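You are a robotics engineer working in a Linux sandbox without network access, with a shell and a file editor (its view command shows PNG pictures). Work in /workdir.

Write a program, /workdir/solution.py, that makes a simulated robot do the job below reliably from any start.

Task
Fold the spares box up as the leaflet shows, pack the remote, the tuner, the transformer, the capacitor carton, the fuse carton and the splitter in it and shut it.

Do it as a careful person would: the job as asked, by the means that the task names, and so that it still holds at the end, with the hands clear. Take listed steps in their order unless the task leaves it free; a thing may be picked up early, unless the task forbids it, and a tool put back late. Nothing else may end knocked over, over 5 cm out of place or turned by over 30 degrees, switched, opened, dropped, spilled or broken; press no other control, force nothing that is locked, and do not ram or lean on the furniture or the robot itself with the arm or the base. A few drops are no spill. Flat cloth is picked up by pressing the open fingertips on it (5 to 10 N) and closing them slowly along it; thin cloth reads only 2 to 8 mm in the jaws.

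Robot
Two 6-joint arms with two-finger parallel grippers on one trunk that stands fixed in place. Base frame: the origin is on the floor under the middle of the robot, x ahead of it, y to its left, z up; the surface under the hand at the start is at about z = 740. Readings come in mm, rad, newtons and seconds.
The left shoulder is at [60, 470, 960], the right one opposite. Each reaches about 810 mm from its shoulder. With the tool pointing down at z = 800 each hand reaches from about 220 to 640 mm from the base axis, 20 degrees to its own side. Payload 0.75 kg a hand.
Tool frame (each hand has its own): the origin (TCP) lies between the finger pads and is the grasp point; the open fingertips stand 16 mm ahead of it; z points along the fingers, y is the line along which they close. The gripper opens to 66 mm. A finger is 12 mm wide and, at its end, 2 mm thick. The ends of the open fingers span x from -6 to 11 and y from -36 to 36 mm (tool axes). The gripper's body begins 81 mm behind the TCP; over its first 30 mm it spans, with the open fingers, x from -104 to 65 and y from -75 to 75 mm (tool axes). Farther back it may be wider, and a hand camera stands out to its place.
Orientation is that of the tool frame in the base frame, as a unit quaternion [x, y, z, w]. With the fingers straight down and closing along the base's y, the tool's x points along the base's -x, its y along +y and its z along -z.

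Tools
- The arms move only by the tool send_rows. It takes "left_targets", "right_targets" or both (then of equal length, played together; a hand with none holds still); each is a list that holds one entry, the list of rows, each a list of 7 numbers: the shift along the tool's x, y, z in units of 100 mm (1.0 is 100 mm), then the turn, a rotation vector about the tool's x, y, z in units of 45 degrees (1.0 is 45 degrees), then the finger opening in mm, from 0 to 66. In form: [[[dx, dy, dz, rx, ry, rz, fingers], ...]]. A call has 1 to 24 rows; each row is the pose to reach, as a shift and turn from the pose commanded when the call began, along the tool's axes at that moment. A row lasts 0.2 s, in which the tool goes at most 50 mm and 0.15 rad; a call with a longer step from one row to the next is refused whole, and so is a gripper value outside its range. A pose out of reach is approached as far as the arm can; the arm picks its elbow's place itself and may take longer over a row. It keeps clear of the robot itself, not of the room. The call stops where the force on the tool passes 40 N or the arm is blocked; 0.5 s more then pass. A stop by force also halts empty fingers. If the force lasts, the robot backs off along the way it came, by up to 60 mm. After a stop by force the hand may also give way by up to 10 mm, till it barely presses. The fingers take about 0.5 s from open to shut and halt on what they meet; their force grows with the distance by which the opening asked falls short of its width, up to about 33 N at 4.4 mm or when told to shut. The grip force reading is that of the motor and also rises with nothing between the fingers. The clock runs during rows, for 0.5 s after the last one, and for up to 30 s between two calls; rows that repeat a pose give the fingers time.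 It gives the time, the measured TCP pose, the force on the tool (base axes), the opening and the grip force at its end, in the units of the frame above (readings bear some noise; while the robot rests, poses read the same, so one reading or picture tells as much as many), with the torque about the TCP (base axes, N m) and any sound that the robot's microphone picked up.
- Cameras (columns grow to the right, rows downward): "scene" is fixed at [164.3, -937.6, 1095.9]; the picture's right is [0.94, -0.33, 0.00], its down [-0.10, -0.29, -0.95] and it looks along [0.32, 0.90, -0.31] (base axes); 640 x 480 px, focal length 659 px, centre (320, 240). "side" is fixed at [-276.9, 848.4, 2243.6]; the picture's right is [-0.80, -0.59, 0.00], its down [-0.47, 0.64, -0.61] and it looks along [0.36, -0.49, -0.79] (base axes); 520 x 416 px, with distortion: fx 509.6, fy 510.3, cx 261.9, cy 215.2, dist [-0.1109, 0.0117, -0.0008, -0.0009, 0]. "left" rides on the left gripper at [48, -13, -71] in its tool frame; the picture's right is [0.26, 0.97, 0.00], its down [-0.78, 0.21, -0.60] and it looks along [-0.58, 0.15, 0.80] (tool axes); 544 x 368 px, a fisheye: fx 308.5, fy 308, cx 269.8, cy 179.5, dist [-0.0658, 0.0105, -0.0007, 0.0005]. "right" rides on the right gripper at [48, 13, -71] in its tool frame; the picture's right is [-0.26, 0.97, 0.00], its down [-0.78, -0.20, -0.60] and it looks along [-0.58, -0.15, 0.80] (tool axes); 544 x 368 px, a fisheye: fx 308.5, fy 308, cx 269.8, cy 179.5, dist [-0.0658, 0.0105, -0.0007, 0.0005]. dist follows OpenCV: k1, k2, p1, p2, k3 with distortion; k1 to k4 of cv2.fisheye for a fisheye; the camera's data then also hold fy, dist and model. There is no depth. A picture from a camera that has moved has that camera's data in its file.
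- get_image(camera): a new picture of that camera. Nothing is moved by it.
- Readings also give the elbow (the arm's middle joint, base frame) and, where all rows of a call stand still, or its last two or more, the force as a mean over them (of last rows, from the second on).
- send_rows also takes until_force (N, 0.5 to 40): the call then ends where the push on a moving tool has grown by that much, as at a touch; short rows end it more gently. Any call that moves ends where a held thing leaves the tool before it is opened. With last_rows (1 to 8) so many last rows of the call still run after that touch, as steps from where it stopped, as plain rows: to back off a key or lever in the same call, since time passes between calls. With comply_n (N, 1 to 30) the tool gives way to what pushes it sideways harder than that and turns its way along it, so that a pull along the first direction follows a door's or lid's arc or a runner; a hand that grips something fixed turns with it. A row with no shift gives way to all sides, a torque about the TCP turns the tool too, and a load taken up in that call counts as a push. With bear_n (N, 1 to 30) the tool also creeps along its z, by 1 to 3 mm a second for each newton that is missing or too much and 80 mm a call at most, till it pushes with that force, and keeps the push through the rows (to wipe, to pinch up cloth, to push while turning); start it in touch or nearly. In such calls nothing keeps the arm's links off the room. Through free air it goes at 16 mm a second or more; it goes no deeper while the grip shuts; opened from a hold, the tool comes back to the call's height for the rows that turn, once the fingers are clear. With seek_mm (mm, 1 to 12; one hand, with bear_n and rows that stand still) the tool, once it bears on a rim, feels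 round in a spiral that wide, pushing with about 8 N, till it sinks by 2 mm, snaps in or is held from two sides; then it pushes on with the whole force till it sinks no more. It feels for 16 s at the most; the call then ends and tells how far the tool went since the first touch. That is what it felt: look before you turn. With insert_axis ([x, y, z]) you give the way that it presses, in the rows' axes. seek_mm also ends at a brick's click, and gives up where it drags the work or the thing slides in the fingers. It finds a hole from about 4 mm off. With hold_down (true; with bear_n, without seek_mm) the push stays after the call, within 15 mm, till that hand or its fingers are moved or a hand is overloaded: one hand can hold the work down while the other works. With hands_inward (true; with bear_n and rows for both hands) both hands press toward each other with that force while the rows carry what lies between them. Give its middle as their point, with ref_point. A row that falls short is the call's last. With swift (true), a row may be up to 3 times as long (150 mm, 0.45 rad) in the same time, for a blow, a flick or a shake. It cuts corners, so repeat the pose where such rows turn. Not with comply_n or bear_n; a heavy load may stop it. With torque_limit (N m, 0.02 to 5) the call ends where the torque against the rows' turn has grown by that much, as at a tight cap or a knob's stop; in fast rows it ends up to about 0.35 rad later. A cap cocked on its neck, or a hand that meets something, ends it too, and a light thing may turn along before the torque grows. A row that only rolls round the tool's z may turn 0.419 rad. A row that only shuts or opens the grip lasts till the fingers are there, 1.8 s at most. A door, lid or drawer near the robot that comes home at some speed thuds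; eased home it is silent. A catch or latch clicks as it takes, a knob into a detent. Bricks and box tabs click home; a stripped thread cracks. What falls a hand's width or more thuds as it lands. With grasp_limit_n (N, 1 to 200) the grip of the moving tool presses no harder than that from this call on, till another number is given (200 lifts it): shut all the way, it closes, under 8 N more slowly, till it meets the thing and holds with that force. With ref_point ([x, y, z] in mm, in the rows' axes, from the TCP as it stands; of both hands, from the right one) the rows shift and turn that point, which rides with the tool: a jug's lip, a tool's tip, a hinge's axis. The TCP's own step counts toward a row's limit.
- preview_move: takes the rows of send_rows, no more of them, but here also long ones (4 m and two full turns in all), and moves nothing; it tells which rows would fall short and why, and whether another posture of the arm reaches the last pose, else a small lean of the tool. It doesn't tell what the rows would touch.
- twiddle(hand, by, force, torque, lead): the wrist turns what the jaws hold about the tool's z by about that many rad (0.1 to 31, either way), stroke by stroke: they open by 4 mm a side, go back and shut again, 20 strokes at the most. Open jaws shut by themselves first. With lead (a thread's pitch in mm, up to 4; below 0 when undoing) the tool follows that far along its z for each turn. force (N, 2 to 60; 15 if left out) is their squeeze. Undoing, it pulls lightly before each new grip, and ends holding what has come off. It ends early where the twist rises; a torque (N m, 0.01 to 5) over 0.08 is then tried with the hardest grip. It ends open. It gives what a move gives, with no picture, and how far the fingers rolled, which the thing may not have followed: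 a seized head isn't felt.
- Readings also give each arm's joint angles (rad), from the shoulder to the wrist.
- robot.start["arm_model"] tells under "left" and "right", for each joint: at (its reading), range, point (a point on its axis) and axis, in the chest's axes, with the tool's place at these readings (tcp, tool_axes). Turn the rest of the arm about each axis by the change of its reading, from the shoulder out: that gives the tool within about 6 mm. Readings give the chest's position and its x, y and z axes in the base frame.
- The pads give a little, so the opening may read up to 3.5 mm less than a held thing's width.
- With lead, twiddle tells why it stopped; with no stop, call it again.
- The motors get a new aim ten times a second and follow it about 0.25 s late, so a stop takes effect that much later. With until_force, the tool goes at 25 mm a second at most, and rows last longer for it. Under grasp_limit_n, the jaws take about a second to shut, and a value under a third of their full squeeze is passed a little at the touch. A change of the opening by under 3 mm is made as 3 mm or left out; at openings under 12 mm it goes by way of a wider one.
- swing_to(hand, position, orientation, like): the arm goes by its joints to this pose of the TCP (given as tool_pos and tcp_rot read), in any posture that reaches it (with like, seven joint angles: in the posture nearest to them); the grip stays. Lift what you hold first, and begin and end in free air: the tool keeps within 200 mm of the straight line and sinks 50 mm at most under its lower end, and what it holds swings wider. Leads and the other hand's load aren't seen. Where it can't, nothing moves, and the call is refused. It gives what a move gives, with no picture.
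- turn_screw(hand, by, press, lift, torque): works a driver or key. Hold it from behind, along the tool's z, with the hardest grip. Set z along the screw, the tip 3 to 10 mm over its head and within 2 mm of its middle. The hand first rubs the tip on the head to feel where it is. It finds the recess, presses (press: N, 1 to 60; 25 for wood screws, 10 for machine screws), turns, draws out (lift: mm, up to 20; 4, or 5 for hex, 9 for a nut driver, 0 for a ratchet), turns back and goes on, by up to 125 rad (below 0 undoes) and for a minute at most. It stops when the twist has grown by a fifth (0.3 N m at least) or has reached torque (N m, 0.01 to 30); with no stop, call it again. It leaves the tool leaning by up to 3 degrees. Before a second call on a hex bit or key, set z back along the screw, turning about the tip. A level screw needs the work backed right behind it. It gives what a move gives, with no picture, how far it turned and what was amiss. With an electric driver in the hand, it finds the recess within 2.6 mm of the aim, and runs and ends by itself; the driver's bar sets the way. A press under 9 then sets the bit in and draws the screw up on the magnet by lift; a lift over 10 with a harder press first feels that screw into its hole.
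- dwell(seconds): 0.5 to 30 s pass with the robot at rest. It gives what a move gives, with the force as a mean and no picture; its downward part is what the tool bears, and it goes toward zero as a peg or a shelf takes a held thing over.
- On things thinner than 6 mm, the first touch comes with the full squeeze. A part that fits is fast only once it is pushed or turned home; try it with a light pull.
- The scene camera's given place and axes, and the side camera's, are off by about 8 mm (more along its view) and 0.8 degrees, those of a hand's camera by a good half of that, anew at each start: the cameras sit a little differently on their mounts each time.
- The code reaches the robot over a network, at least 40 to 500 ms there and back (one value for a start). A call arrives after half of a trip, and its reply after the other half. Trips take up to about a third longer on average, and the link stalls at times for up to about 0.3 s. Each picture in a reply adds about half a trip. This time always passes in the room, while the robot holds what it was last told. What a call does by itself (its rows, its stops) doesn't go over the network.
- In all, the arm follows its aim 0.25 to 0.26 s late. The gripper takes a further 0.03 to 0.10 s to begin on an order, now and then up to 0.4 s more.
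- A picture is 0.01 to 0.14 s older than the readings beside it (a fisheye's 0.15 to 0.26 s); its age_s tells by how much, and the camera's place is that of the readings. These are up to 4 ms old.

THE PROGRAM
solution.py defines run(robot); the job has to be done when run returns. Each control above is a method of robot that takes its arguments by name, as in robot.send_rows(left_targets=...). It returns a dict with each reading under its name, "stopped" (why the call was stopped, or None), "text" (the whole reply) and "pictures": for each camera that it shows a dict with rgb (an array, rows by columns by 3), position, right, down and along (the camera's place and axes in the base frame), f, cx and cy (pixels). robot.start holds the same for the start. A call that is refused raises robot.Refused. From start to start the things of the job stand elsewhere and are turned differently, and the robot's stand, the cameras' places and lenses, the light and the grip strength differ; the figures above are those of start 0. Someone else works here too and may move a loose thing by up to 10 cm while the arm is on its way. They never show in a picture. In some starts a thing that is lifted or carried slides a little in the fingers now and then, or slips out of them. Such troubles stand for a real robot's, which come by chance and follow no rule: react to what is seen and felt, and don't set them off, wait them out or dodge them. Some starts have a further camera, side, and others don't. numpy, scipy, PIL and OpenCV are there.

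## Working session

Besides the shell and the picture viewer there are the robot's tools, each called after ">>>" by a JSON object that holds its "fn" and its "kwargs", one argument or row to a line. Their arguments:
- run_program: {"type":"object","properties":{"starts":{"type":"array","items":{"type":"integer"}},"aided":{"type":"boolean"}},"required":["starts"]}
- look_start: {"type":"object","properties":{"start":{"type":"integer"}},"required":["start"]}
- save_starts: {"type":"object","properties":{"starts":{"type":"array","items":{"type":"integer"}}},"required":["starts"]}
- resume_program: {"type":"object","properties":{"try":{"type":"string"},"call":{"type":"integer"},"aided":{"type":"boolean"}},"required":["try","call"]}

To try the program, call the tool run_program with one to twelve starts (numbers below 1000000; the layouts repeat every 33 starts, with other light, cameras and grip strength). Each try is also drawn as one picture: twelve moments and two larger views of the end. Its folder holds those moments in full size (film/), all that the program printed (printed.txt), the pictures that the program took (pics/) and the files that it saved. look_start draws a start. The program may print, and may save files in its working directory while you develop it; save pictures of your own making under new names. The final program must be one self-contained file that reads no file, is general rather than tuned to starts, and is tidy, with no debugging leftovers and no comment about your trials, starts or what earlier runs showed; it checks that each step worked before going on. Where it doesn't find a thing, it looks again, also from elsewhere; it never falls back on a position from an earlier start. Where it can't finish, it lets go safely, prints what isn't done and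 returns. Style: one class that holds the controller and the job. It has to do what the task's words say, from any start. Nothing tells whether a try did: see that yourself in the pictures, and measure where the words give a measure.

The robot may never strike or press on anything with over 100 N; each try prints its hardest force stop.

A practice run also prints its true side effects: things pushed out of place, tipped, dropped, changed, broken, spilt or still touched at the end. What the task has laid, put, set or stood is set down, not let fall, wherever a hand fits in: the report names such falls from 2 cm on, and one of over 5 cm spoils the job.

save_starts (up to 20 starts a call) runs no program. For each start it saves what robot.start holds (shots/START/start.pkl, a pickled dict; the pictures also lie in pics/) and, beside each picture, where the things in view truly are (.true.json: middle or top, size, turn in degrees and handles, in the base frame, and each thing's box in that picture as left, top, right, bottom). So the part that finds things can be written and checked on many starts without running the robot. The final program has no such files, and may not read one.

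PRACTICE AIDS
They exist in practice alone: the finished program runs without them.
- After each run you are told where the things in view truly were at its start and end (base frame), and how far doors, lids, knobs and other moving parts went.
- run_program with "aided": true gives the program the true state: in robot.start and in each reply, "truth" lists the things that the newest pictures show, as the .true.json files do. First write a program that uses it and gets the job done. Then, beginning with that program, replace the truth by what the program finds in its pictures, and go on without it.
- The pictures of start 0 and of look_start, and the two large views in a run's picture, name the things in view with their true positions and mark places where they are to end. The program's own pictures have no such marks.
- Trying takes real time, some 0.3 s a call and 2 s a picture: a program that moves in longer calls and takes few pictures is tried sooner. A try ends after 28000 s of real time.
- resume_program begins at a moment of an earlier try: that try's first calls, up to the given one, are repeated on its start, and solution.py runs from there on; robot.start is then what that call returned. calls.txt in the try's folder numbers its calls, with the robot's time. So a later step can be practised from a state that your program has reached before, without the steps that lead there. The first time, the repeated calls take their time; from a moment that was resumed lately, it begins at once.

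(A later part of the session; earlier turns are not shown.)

```bash
cd /workdir && ls && wc -l src/*.py wrap.py
```

```text
__pycache__
build
cal0.py
cal1.pkl
cal1.py
cal2.py
cal3.pkl
cal3.py
cal4.py
cam.py
cams.pkl
col.py
collect44.py
crop.py
dP.npy
dP4.npy
design.py
dev.py
dev2.py
dry.py
dry2.py
dryrun.py
err.npy
fing.py
fit0.py
job.py
kin.py
kp0.py
lag0.py
lag1.py
lag2.py
lag3.py
lay.py
leaf.py
leaf2.py
lf
lg
load.py
load45.py
lq
ls_
mask_left.npy
mask_right.npy
mont.py
ops.py
ops2.py
ov.py
parts.py
pics
plat.py
qerr.py
reach.py
reach2.py
reach3.py
runs
sc.py
shots
solution.py
src
st
st2
start0
t_cal.py
t_col.py
t_it.py
t_map.py
t_map2.py
t_plan.py
t_spot.py
t_spot2.py
top.py
v
wing1.py
wrap.py
  256 src/a_head.py
  128 src/b_motion.py
  120 src/c_vision.py
   56 src/d_map.py
   92 src/e_work.py
  132 src/f_tray.py
  106 src/g_lid.py
  156 src/h_spares.py
   45 src/z_run.py
   83 wrap.py
 1174 total
```

```bash
cd /workdir && cat src/a_head.py src/b_motion.py
```

```text
"""Folds the spares box from its flat blank, packs the six spares in it and shuts it.

Lengths are in mm, forces in N, joint angles in rad and all other angles in degrees. The box frame has its origin on
the mat under the middle of the base, X across the box (away from the robot) and Y toward the lid.
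"""
from collections import namedtuple

import cv2
import numpy as np
from scipy.spatial.transform import Rotation

X, Y, Z = np.eye(3)
TABLE = 740.0
SIDE = {'left': 1, 'right': -1}
OTHER = {'left': 'right', 'right': 'left'}


# ---------------------------------------------------------------- vectors and turns

def sin(angle):
    return np.sin(np.radians(angle))


def cos(angle):
    return np.cos(np.radians(angle))


def unit(v):
    return v / (np.linalg.norm(v, axis=-1, keepdims=True) + 1e-12)


def turned(rotvec):
    return cv2.Rodrigues(np.asarray(rotvec, float))[0]


def rot(axis, angle):
    return turned(axis * np.radians(angle))


def rotvec(matrix):
    return Rotation.from_matrix(matrix).as_rotvec()


def axes(z, y):
    """Tool axes with the fingers along z, closing along y."""
    z = unit(z)
    y = unit(y - z * (y @ z))
    return np.c_[np.cross(y, z), y, z]


def down(hand, heading=0, inward=0, ahead=0):
    """Tool axes with the fingers down. The camera looks ahead at heading 0 and toward the other arm at 90; the
    fingers lean toward the other arm by inward and away from the robot by ahead."""
    return rot(Y, -ahead) @ rot(X, -SIDE[hand] * inward) @ rot(Z, -SIDE[hand] * heading) @ rot(Y, 180)


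# ---------------------------------------------------------------- arms

UPPER_ARM, FOREARM, HAND, CRANK = np.hypot(300, 60), 300.0, 199.6, np.arctan2(60, 300)
JOINT_LOW = np.array([-3.05, -1.81, 0.25, -3.05, -1.83, -3.05])
JOINT_HIGH = np.array([3.05, 1.22, 3.1, 3.05, 2.19, 3.05])
STIFFNESS = np.array([92, 300, 190, 55, 100, 15]) * 1e3
# Expected errors of an arm: joint zeros, shift and tilt of its foot, shift and tilt of its camera.
ARM_SPREAD = np.repeat([0.02, 0.01, 0.01, 0.05, 0.05, 0.05, 6, 0.006, 3, 0.005], [1] * 6 + [3] * 4)
TIP, TIP_OUTER, TIP_INNER = (4.4, 0, 16), (9.3, 0, 16), (-0.5, 0, 16)
FINGER = np.array([(x, y, 16 - u) for u in range(61) for x in (-0.5 - 0.21 * u, 9.3 + 0.35 * u)
                   for y in (33 + 0.09 * u, 35.1 + 0.42 * u)])

# A waypoint: the tool point `at` is at p with axes R and the given opening, and pushes with `push`.
Way = namedtuple('Way', 'p R grip push at', defaults=(66, np.zeros(3), np.zeros(3)))


def way(p, R, grip, push=(0, 0, 0), at=TIP):
    return Way(np.array(p, float), R, grip, np.array(push, float), np.array(at, float))


def raised(waypoint, height):
    return waypoint._replace(p=waypoint.p + height * Z, push=np.zeros(3))


def pin(hand, x, y, force, inward=30, ahead=0):
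    """The shut fingertips pressing on flat card."""
    return way((x, y, CARD), down(hand, 90, inward, ahead), 0, -force * Z, TIP_OUTER)


def jaw(R, sx, x=TIP_OUTER[0]):
    """The inside of the open fingertip that stands toward sx along X."""
    return np.array([x, 33 * np.sign(R[0, 1] * sx), 16])


def shoulder(hand):
    return np.array([60, 470 * SIDE[hand], 960.0])


def forward(hand, q):
    """Place and axes of the tool, and a point on and the direction of each joint's axis."""
    s = -SIDE[hand]
    swing = turned(Z * s * q[0])
    fore = swing @ turned(Y * (q[1] + q[2]))
    twist = fore @ turned(Z * s * q[3])
    R = twist @ turned(Y * q[4]) @ turned(Z * s * q[5])
    elbow = shoulder(hand) + swing @ turned(Y * (q[1] + CRANK))[:, 2] * UPPER_ARM
    wrist = elbow + fore[:, 2] * FOREARM
    pivots = np.array([shoulder(hand)] * 2 + [elbow] + [wrist] * 3)
    return wrist + R[:, 2] * HAND, R, pivots, np.array(
        [s * Z, swing[:, 1], swing[:, 1], s * fore[:, 2], twist[:, 1], s * R[:, 2]])


def inverse(hand, p, R):
    """Joint angles for a tool pose, or None where it is out of reach."""
    s = -SIDE[hand]
    w = p - R[:, 2] * HAND - shoulder(hand)
    bend = (w @ w - UPPER_ARM ** 2 - FOREARM ** 2) / (2 * UPPER_ARM * FOREARM)
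    if abs(bend) > 1:
        return None
    swing, bend = np.arctan2(w[1], w[0]), np.arccos(bend)
    lift = np.arctan2(np.hypot(*w[:2]), w[2]) - np.arctan2(FOREARM * np.sin(bend), UPPER_ARM + FOREARM * np.cos(bend))
    M = (turned(Z * swing) @ turned(Y * (lift + bend))).T @ R
    q = np.array([s * swing, lift - CRANK, bend + CRANK, s * np.arctan2(M[1, 2], M[0, 2]),
                  np.arccos(np.clip(M[2, 2], -1, 1)), s * np.arctan2(M[2, 1], -M[2, 0])])
    return q if (q > JOINT_LOW).all() and (q < JOINT_HIGH).all() else None


def lead(hand, q, sense, push):
    """How far the joints' aims must lead q against gravity, friction (in the sense of motion) and a push."""
    p, _, pivots, directions = forward(hand, q)
    upper, fore, tool = np.diff([*pivots[1:4], p], axis=0) @ np.cross(directions[1], Z) / 300
    load1, load2 = upper + 0.65 * fore + 0.2 * tool, fore + 0.3 * tool
    sag = np.array([0, 18.8 * load1, 5.5 * load2, 0, 8.6 * tool, 0])
    friction = np.array([4.0, 2.6 + 8.0 * abs(load1), 4.0 + 3.8 * abs(load2), 2.6, 1.2, 5.0])
    return (friction * sense - sag) / 1e3 + np.cross(directions, p - pivots) @ push / STIFFNESS


def true_pose(hand, q, errors):
    p, R = forward(hand, q + errors[:6])[:2]
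    tilt = turned(errors[9:12])
    return shoulder(hand) + errors[6:9] + tilt @ (p - shoulder(hand)), tilt @ R


def project(view, points, eye, R):
    """Pixels of points in a hand's fisheye camera."""
    local = (points - eye) @ R
    radius = np.hypot(local[..., 0], local[..., 1]) + 1e-9
    t = np.arctan2(radius, local[..., 2])
    scale = t * np.polyval([*view.lens['dist'][::-1], 1], np.minimum(t * t, 2)) / radius
    return local[..., :2] * scale[..., None] * [view.lens['f'], view.lens['fy']] + [view.lens['cx'], view.lens['cy']]


def pick(image, pixels, smooth=False):
    """Values of an image at pixels, 0 outside it."""
    grid = np.float32(pixels if pixels.ndim == 3 else pixels[None])
    values = cv2.remap(image, grid, None, cv2.INTER_LINEAR if smooth else cv2.INTER_NEAREST)
    return values if pixels.ndim == 3 else values[0]


def grid(xs, ys):
    """Points on the mat, x along the rows and y along the columns."""
    return np.stack(np.meshgrid(xs, ys, [TABLE], indexing='ij'), -1)[:, :, 0]


def within(points, x, y, turn, length, width):
    """Whether points lie over a rectangle."""
    return (abs(((points - [x, y, 0]) @ rot(Z, turn))[..., :2]) <= [length / 2, width / 2]).all(-1)


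# A picture with the joint angles it was taken at, its redness, blueness and brightness relative to the mat's, an
# image in which card stands out against mat, and what each pixel shows.
View = namedtuple('View', 'hand q lens rgb tint edge kind')
UNSEEN, MAT, CARDBOARD, THING = range(4)
MAT_TINT, GREY = np.array([-0.21, -0.11, 4.8]), np.array([0.19, 0.1, 0])
CELL = 4
BENCH = grid(np.arange(100, 760, CELL), np.arange(-760, 700, CELL))

# The spares in the order of packing: size of the body, redness, blueness and brightness, and place in the box.
Spare = namedtuple('Spare', 'length width height colour place')
SPARES = {'remote': Spare(130, 42, 18, (-0.1, 0.2, -0.45), (0, 57)),
          'tuner': Spare(54, 38, 17, (0, -0.1, 0.15), (66, 1)),
          'transformer': Spare(40, 34, 30, (0.1, -0.65, -0.12), (-72, 1)),
          'capacitor carton': Spare(55, 36, 30, (-0.55, 0.55, 0), (-8, 1)),
          'fuse carton': Spare(50, 30, 22, (0.8, -0.05, 0.12), (-35, -45)),
          'splitter': Spare(52, 26, 20, (-0.62, -0.35, 0.05), (35, -45))}


# ---------------------------------------------------------------- the box

CARD = 2.6
NAME = {-1: 'near', 1: 'far'}


def mirrored(corners):
    return corners + [(-x, y) for x, y in corners[::-1]]


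def panels():
    """Each panel of the flat blank: parent, direction away from its hinge, the hinge's distance and the outline."""
    table = {
        'base': (None, Y, 0, mirrored([(116.5, -91.6), (116.5, 91.6)])),
        'front wall': ('base', -Y, 91.6, mirrored([(117.5, -91.6), (117.5, -139.7)])),
        'wall top': ('front wall', -Y, 139.7, mirrored([(114.2, -139.7), (114, -146.3)])),
        'inner wall': ('wall top', -Y, 146.3, mirrored(
            [(114, -146.3), (111.2, -191.2), (82.3, -191.2), (80.7, -194.2), (49, -194.2), (47.3, -191.2)])),
        'back wall': ('base', Y, 91.6, mirrored([(116.8, 91.6), (116.8, 139.6)])),
        'lid': ('back wall', Y, 139.6, mirrored([(112.5, 139.6), (112.5, 312.5)])),
        'flap': ('lid', Y, 312.5, mirrored([(107.7, 312.5), (96.3, 352.3)]))}
    for sx, name in NAME.items():
        for part, parent, away, hinge, corners in (
                ('side', 'base', sx * X, 116.5, [(116.5, -88.3), (164.5, -88.3), (164.5, 88.3), (116.5, 88.3)]),
                ('front ear', name + ' side', -Y, 88.3,
                 [(120, -88.3), (120, -147.2), (152.7, -147.2), (162.7, -127.3), (162.7, -88.3)]),
                ('back ear', name + ' side', Y, 88.3,
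                 [(119.5, 88.3), (119.5, 144.2), (153, 144.2), (162.7, 124.3), (162.7, 88.3)]),
                ('wing', 'lid', sx * X, 112, [(112.5, 145.7), (119, 147.3), (128.3, 152.7), (136.3, 161.7),
                                              (144.7, 175), (152.3, 190), (152.3, 290.3), (112.5, 306)])):
            table[f'{name} {part}'] = (parent, away, hinge, [(sx * x, y) for x, y in corners])
    return table


def rim_points():
    """Points round all panels of the flat blank: place, outward normal, panel, and whether clear of a corner."""
    rows = []
    for panel, (*_, corners) in enumerate(PANELS.values()):
        corners = np.c_[corners, np.full(len(corners), CARD / 2)]
        sense = np.sign(cv2.contourArea(np.float32(corners[:, :2]), True))
        for a, b in zip(corners, np.roll(corners, -1, 0)):
            for k, p in enumerate(np.linspace(a, b, int(np.linalg.norm(b - a) / 5) + 1, endpoint=False)):
                rows.append((p, sense * np.cross(unit(b - a), Z), panel, k > 0))
    return map(np.array, zip(*rows))


PANELS = panels()
RIM, RIM_NORMAL, RIM_PANEL, RIM_PLAIN = rim_points()
# The state: both arms' errors, the box's x, y and turn, and the angle of each hinge.
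ARM = {'left': slice(0, 18), 'right': slice(18, 36)}
POSE = slice(36, 39)
HINGE = {name: 39 + k for k, name in enumerate(list(PANELS)[1:])}
STATE_SIZE = 39 + len(HINGE)


def lid_frame(wall, lid):
    """The lid's hinge, its direction away from that and its inward normal, at these angles of back wall and lid."""
    return np.array([0, 91.6 + 48 * cos(wall), CARD / 2 + 48 * sin(wall)]), *rot(X, wall + lid).T[1:]


def folded_rim(state):
    """The rim's points in the base frame, with their outward normals and their panels' normals."""
    x, y, turn = state[POSE]
    frames = {'base': (rot(Z, turn), np.array([x, y, TABLE]))}
    for name, index in HINGE.items():
        parent, away, distance, _ = PANELS[name]
        R, origin = frames[parent]
        hinge, fold = away * distance + Z * CARD / 2, rot(np.cross(away, Z), state[index])
        frames[name] = R @ fold, origin + R @ (hinge - fold @ hinge)
    R, origin = (np.array(column)[RIM_PANEL] for column in zip(*frames.values()))
    return np.einsum('nij,nj->ni', R, RIM) + origin, np.einsum('nij,nj->ni', R, RIM_NORMAL), R[:, :, 2]


# Looks for the first survey: x, distance from the middle, z, and heading, inward and ahead as in down().
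SURVEY = [(330, 200, 1000, 0, 10, -10), (310, 150, 930, -30, 40, 0), (490, 470, 1010, -75, 35, 15),
          (430, 460, 1050, -15, 15, -15), (280, 500, 1010, 50, -20, -15), (490, 490, 1040, 115, -20, 0),
          (400, 210, 920, 165, -15, 20), (450, -10, 900, 105, 40, -5), (310, 130, 890, 20, -5, -5)]


class Job:
    """The controller of both arms, what they have seen, and the job."""

    def __init__(self, robot):
        self.robot = robot
        self.state = np.zeros(STATE_SIZE)
        self.state[POSE] = 390, -100, 0
        self.read(robot.start)
        self.aim, self.command, self.sense, self.mount, self.fingers = {}, {}, {}, {}, {}
        for hand in SIDE:
            p, R = self.reading[hand]
            lens = robot.start['pictures'][hand]
            self.mount[hand] = (R.T @ (lens['position'] - p),
                                turned(rotvec(R.T @ np.c_[lens['right'], lens['down'], lens['along']])))
            self.sense[hand] = np.zeros(6)
            self.command[hand] = p + [2, 0, 9], down(hand)
            self.aim[hand] = Way(p, R)

    # ------------------------------------------------------------ moving

    def read(self, reply):
        self.reply = reply
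        self.joints = {hand: np.delete(reply[hand + '_joint angles'], 2) for hand in SIDE}
        self.reading = {hand: (np.array(reply[hand + '_tool_pos']),
                               Rotation.from_quat(reply[hand + '_tcp_rot']).as_matrix()) for hand in SIDE}

    def wait(self, seconds):
        self.read(self.robot.dwell(seconds=seconds))

    def pose(self, hand):
        return true_pose(hand, self.joints[hand], self.state[ARM[hand]])

    def solve(self, hand, way):
        """Joint readings at which the hand truly is at the waypoint, or None where it is out of reach."""
        errors = self.state[ARM[hand]]
        tilt = turned(errors[9:12]).T
        p = shoulder(hand) + tilt @ (way.p - way.R @ way.at - shoulder(hand) - errors[6:9])
        q = inverse(hand, p, tilt @ way.R)
        return None if q is None else q - errors[:6]

    def joints_for(self, hand, way):
        q = self.solve(hand, way)
        if q is None:
            raise RuntimeError(f'the {hand} hand cannot reach {way.p.round()}')
        return q

    def samples(self, paths, speed, turn):
        """The waypoints of both hands, cut into steps of one row: for each row, hand -> waypoint."""
        rows = [{hand: self.aim[hand] for hand in paths}]
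        for i in range(max(map(len, paths.values()))):
            legs = {}
            for hand, path in paths.items():
                a, b = rows[-1][hand], path[min(i, len(path) - 1)]
                legs[hand] = a._replace(p=a.p + a.R @ np.subtract(b.at, a.at)), b, rotvec(a.R.T @ b.R)
            count = max(max(np.linalg.norm(b.p - a.p) / speed, np.degrees(np.linalg.norm(spin)) / turn)
                        for a, b, spin in legs.values())
            for u in np.linspace(0, 1, int(count) + 2)[1:]:
                rows.append({hand: b._replace(p=a.p + (b.p - a.p) * u, R=a.R @ turned(spin * u),
                                              push=a.push + (b.push - a.push) * u)
                             for hand, (a, b, spin) in legs.items()})
        return rows[1:]

    def commands(self, rows):
        """For each row, hand -> pose to command, waypoint and the joints' lead; too long steps are split."""
        last = {hand: (self.command[hand], self.joints_for(hand, self.aim[hand])) for hand in rows[0]}
        for row in rows:
            legs = {}
            for hand, way in row.items():
                (p0, R0), q0 = last[hand]
                q = self.joints_for(hand, way)
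                self.sense[hand] = np.clip(self.sense[hand] + (q - q0) / 0.001, -1, 1)
                ahead = lead(hand, q, self.sense[hand], way.push)
                p, R = forward(hand, q + ahead)[:2]
                legs[hand], last[hand] = (p0, R0, p - p0, rotvec(R0.T @ R), ahead), ((p, R), q)
            count = max(max(np.linalg.norm(leg[2]) / 48, np.linalg.norm(leg[3]) / 0.145) for leg in legs.values())
            for u in np.linspace(0, 1, int(count) + 2)[1:]:
                yield {hand: ((p0 + shift * u, R0 @ turned(spin * u)), row[hand], ahead)
                       for hand, (p0, R0, shift, spin, ahead) in legs.items()}

    def move(self, paths, speed=25, turn=6.5, hold=0, trim=False):
        """Plays hand -> waypoint(s) together at up to speed and turn per row, then stays for hold rows.
        With trim the hands end in free air, and what they are off by is made up for from then on."""
        paths = {hand: path if isinstance(path, list) else [path] for hand, path in paths.items()}
        rows = self.samples(paths, speed, turn)
        rows = list(self.commands(rows + rows[-1:] * hold))
        for first in range(0, len(rows), 24):
            batch, targets = rows[first:first + 24], {}
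            for hand in paths:
                p0, R0 = self.command[hand]
                targets[hand + '_targets'] = [[
                    np.r_[R0.T @ (p - p0) / 100, rotvec(R0.T @ R) / (np.pi / 4), way.grip].tolist()
                    for (p, R), way, _ in (row[hand] for row in batch)]]
            self.read(self.robot.send_rows(**targets))
            for hand in paths:
                self.command[hand], self.aim[hand], ahead = batch[-1][hand]
                if self.reply['stopped'] or any(key.startswith(hand + ' hand out of reach') for key in self.reply):
                    self.command[hand] = self.reading[hand]
                    self.aim[hand] = Way(*self.pose(hand), self.aim[hand].grip)
                elif trim and first + 24 >= len(rows):
                    self.command[hand] = forward(hand, self.joints[hand] + ahead)[:2]
            if self.reply['stopped']:
                raise RuntimeError(self.reply['stopped'])

    def travel(self, goals, speed=42, **options):
        """Goes through free air: the tool on a straight line, turning as it does when the joints go straight."""
        ends = {hand: [self.joints_for(hand, way) for way in (self.aim[hand], goal)] for hand, goal in goals.items()}
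        shares = np.linspace(0, 1, int(max(abs(b - a).max() for a, b in ends.values()) / 0.12) + 2)[1:-1]
        paths = {}
        for hand, (a, b) in ends.items():
            errors, paths[hand] = self.state[ARM[hand]], []
            first, last = true_pose(hand, a, errors)[0], true_pose(hand, b, errors)[0]
            for u in shares:
                swung = Way(*true_pose(hand, a + (b - a) * u, errors), goals[hand].grip)
                straight = swung._replace(p=first + (last - first) * u)
                q = self.solve(hand, straight)
                paths[hand].append(straight if q is not None and q[4] > 0.25 else swung)
            paths[hand].append(goals[hand])
        self.move(paths, speed, 8, **options)

    def rest(self, *hands):
        self.travel({hand: Way(np.array([330, 400 * SIDE[hand], 1030.0]), down(hand, 20)) for hand in hands})
```

```bash
cd /workdir && cat src/c_vision.py src/d_map.py
```

```text
    # ------------------------------------------------------------ seeing the box

    def snap(self, hand):
        return self.robot.get_image(camera=hand)['pictures'][hand]

    def view(self, hand, q, picture):
        """Sorts a picture's pixels by their colour relative to the mat's."""
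        rgb = cv2.GaussianBlur(np.float32(picture['rgb']), (0, 0), 0.7)
        red, green, blue = cv2.split(np.log(cv2.GaussianBlur(rgb, (0, 0), 0.7) + 8))
        tint = np.dstack([red - green, blue - green, (red + green + blue) / 3])
        greenish = (np.linalg.norm(tint[..., :2] - MAT_TINT[:2], axis=2) < 0.12) & (rgb[..., 1] > 60)
        tint -= np.median(tint[greenish], axis=0) if greenish.sum() > 500 else MAT_TINT
        kind = np.full(tint.shape[:2], THING, np.uint8)
        kind[(np.linalg.norm(tint[..., :2], axis=2) < 0.11) & (rgb[..., 1] > 25)] = MAT
        kind[(tint[..., 0] > 0.14) & (tint[..., 0] < 0.55) & (tint[..., 1] < -0.04) & (tint[..., 1] > -0.35)
             & (rgb[..., 0] > 45)] = CARDBOARD
        kind[self.fingers[hand]] = UNSEEN
        return View(hand, q, picture, rgb, tint, rgb[..., 0] - 0.6 * rgb[..., 1], kind)

    def camera(self, view, state=None):
        errors = (self.state if state is None else state)[ARM[view.hand]]
        p, R = true_pose(view.hand, view.q, errors)
        place, mount = self.mount[view.hand]
        return p + R @ (place + errors[12:15]), R @ turned(errors[15:]) @ mount

    def outline(self, view):
        """The rim's points that should stand out against the mat: index, offset to the face in sight, pixel and
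        outward direction in the picture."""
        camera = self.camera(view)
        middle, outward, normal = folded_rim(self.state)
        face = np.sign(((camera[0] - middle) * normal).sum(1))[:, None] * CARD / 2
        points = middle + face * normal
        pixels = project(view, points, *camera)
        along = unit(project(view, points + np.cross(outward, normal), *camera) - pixels)
        across = project(view, points + outward, *camera) - pixels
        across = unit(across - along * (across * along).sum(1, keepdims=True))
        covered = np.zeros_like(view.kind)
        for panel in range(len(PANELS)):
            cv2.fillPoly(covered, [np.int32(pixels[RIM_PANEL == panel] * 4)], 1, shift=2)
        index = np.flatnonzero(RIM_PLAIN & (pick(view.kind, pixels) != UNSEEN) & (pick(covered, pixels - 3 * across) > 0)
                               & (pick(covered, pixels + 2 * across) + pick(covered, pixels + 4 * across) == 0))
        return index, face[index], pixels[index], across[index]

    def edges(self, view, reach):
        """As outline(), with the pixels moved by up to reach to where card meets mat in the picture."""
        index, face, pixels, across = self.outline(view)
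        if not len(index):
            return index, face, pixels, across
        steps = np.arange(-reach - 4, reach + 4.1, 0.5)
        scan = pixels[:, None] + across[:, None] * steps[:, None]
        edge, kind = pick(view.edge, scan, smooth=True), pick(view.kind, scan)
        drop = (edge[:, 7:-9] - edge[:, 9:-7]) * (kind[:, 3:-13] == CARDBOARD) * (kind[:, 16:] == MAT)
        best = drop[:, 1:-1].argmax(1)
        a, b, c = (drop[np.arange(len(index)), best + k] for k in range(3))
        good = (b > 4) & (np.minimum(a, c) > 0) & (b >= np.maximum(a, c))
        offset = steps[best + 9] + 0.25 * (a - c) / np.minimum(a - 2 * b + c, -1e-6)
        return index[good], face[good], (pixels + across * offset[:, None])[good], across[good]

    def misses(self, state, views, found):
        middle, _, normal = folded_rim(state)
        return np.concatenate([
            ((project(view, middle[index] + face * normal[index], *self.camera(view, state)) - pixels) * across).sum(1)
            for view, (index, face, pixels, across) in zip(views, found)])

    def fit(self, views, spread, reaches):
        """Adjusts the state, each entry within about its spread, till the box's outline lies on the pictures' edges.
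        Gives the share of the outline that is found in its place."""
        prior, free = self.state.copy(), np.flatnonzero(spread)
        for reach in reaches:
            found = [self.edges(view, reach) for view in views]
            for _ in range(2):
                miss = self.misses(self.state, views, found)
                slopes = np.array([self.misses(self.state + step, views, found) - miss
                                   for step in np.diag(spread)[free] / 1e3]) * 1e3
                weighted = slopes / (1 + (4 * miss / reach) ** 2) / (reach / 2) ** 2
                self.state[free] -= spread[free] * np.linalg.solve(
                    weighted @ slopes.T + np.eye(len(free)), weighted @ miss + (self.state - prior)[free] / spread[free])
        return (abs(miss) < 1.5).sum() / (1 + sum(len(self.outline(view)[0]) for view in views))

    def search(self, views, width, turn):
        """Moves the box's model, by up to width and turn, to where it has most card inside and mat outside."""
        middle, outward, _ = (column[RIM_PLAIN][::6] for column in folded_rim(self.state))
        origin, shifts = np.r_[self.state[POSE][:2], 0], np.arange(-width, width + 1, 10)
        shifts = np.stack(np.meshgrid(shifts, shifts, [0]), -1).reshape(-1, 1, 3)
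        turns = np.arange(-turn, turn + 1, 4)
        scores = np.zeros((len(turns), len(shifts)))
        for view in views:
            evidence = np.float32(view.kind == CARDBOARD) - (view.kind == MAT)
            for score, angle in zip(scores, turns):
                for sign in (1, -1):
                    points = (middle - sign * 10 * outward - origin) @ rot(Z, angle).T + origin + shifts
                    score += sign * pick(evidence, project(view, points, *self.camera(view))).sum(1)
        i, k = np.unravel_index(scores.argmax(), scores.shape)
        self.state[POSE] += *shifts[k, 0, :2], turns[i]

    def survey(self):
        """Looks at the mat from all round with each hand."""
        views = []
        self.rest(*SIDE)
        for hand in SIDE:
            shots = []
            for x, y, z, *lean in SURVEY:
                self.travel({hand: Way(np.array([x, y * SIDE[hand], z], float), down(hand, *lean))}, hold=1)
                self.wait(0.5)
                shots.append((self.joints[hand], self.snap(hand)))
            self.rest(hand)
            dark = np.percentile([picture['rgb'].max(2) for _, picture in shots], 70, axis=0) < 75
            self.fingers[hand] = cv2.dilate(np.uint8(dark), np.ones((9, 9))) > 0
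            views += [self.view(hand, *shot) for shot in shots]
        return views

    def calibrate(self, views):
        """Finds the flat blank and, from its outline, the errors of both arms and their cameras."""
        spread = np.r_[ARM_SPREAD, ARM_SPREAD, 50, 50, 15, np.zeros(len(HINGE))]
        self.search(views[::len(SURVEY)], 200, 48)
        share = self.fit(views, spread, (60, 40, 25, 15, 8, 5, 3, 3))
        for hand in SIDE:
            self.aim[hand] = Way(*true_pose(hand, inverse(hand, *self.aim[hand][:2]), self.state[ARM[hand]]))
        return share


    # ------------------------------------------------------------ seeing the bench and the spares

    def seen(self, views, points):
        """For each point, the shares of the views that show mat and a thing there, and its mean tint."""
        kinds, tint = [], 0
        for view in views:
            pixels = project(view, points, *self.camera(view))
            kinds.append(pick(view.kind, pixels))
            tint += pick(view.tint, pixels) * (kinds[-1] != UNSEEN)[..., None]
        count = np.maximum((np.array(kinds) != UNSEEN).sum(0), 1)
        return *((np.array(kinds) == kind).sum(0) / count for kind in (MAT, THING)), tint / count[..., None]

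    def chart(self, views):
        """Finds the mat's borders and the leaflet, and from them how high things may stand all over the bench."""
        mat, thing, _ = self.seen(views, BENCH)
        x, y = BENCH[..., 0], BENCH[..., 1]
        mat = cv2.morphologyEx(np.uint8(mat > 0.6), cv2.MORPH_OPEN, np.ones((7, 7))) > 0
        self.near, self.right, self.left = x[mat].min(), y[mat].min(), y[mat].max()
        self.free = (x > max(self.near, 185)) & (x < 720) & (y > self.right) & (y < self.left)
        outlines = cv2.findContours(np.uint8((thing > 0.8) & (x > 480) & (y > self.right + 40) & (y < self.left - 40)),
                                    cv2.RETR_EXTERNAL, cv2.CHAIN_APPROX_SIMPLE)[0]
        leaflet = cv2.fillConvexPoly(np.uint8(x * 0), cv2.convexHull(max(outlines, key=cv2.contourArea)), 1) > 0
        self.free &= cv2.dilate(np.uint8(leaflet), np.ones((5, 5))) == 0
        self.foot = np.where(leaflet, x, np.inf).min(0)
        heights = np.max([(x - self.foot) * 1.75, 93 * (x < 188), 92 * (y < self.right - 40),
                          np.maximum(115, (x - 520) * 1.75) * (y > self.left + 50)], axis=0)
        self.obstacles = (BENCH + heights[..., None] * Z)[::2, ::2][(heights[::2, ::2] > 0) & (heights[::2, ::2] < 280)]

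    def spot(self, name, views, points):
        """Where among a grid of points a spare lies, as x, y and the direction of its length, or None."""
        spare, step = SPARES[name], points[1, 0, 0] - points[0, 0, 0]
        _, low, _ = self.seen(views, points + 3 * Z)
        _, high, tint = self.seen(views, points + (spare.height - 3) * Z)
        free = self.charted(self.free, points)
        solid = cv2.morphologyEx(np.float32(np.minimum(low, high)) ** 2 * free, cv2.MORPH_CLOSE,
                                 np.ones((int(6 / step) * 2 + 1,) * 2))
        sums = cv2.GaussianBlur(np.float32(np.dstack([tint * solid[..., None], solid])), (0, 0), 11 / step) + 1e-3
        colour = sums[..., :3] / sums[..., 3:] - GREY
        colour[..., :2] /= np.linalg.norm(colour[..., :2], axis=2, keepdims=True) + 0.1
        likeness = np.minimum(2.5 * sums[..., 3], 1) - np.linalg.norm(colour - spare.colour, axis=2)
        solid += 0.4 * (1 - free)
        seed = points.reshape(-1, 3)[likeness.argmax()]
        nearby = np.linalg.norm(points - seed, axis=2) < spare.length / 2 + 12
        offsets, fits = grid(*[np.arange(-72, 73, step)] * 2), []
        for turn in range(-90, 90, 3):
            inside = within(offsets, 0, 0, turn, spare.length, spare.width)
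            around = within(offsets, 0, 0, turn, spare.length + 12, spare.width + 12) & ~inside
            score = cv2.filter2D(solid, -1, inside / inside.sum() - around / around.sum())[nearby]
            fits.append((score.max(), *points[nearby][score.argmax(), :2], turn))
        return np.array(max(fits)[1:]) if likeness.max() > 0.45 and max(fits)[0] > 0.25 else None

    @staticmethod
    def charted(chart, points):
        """The entries of a chart of the bench under points."""
        return pick(np.float32(chart), (points - BENCH[0, 0])[..., 1::-1] / CELL)
```

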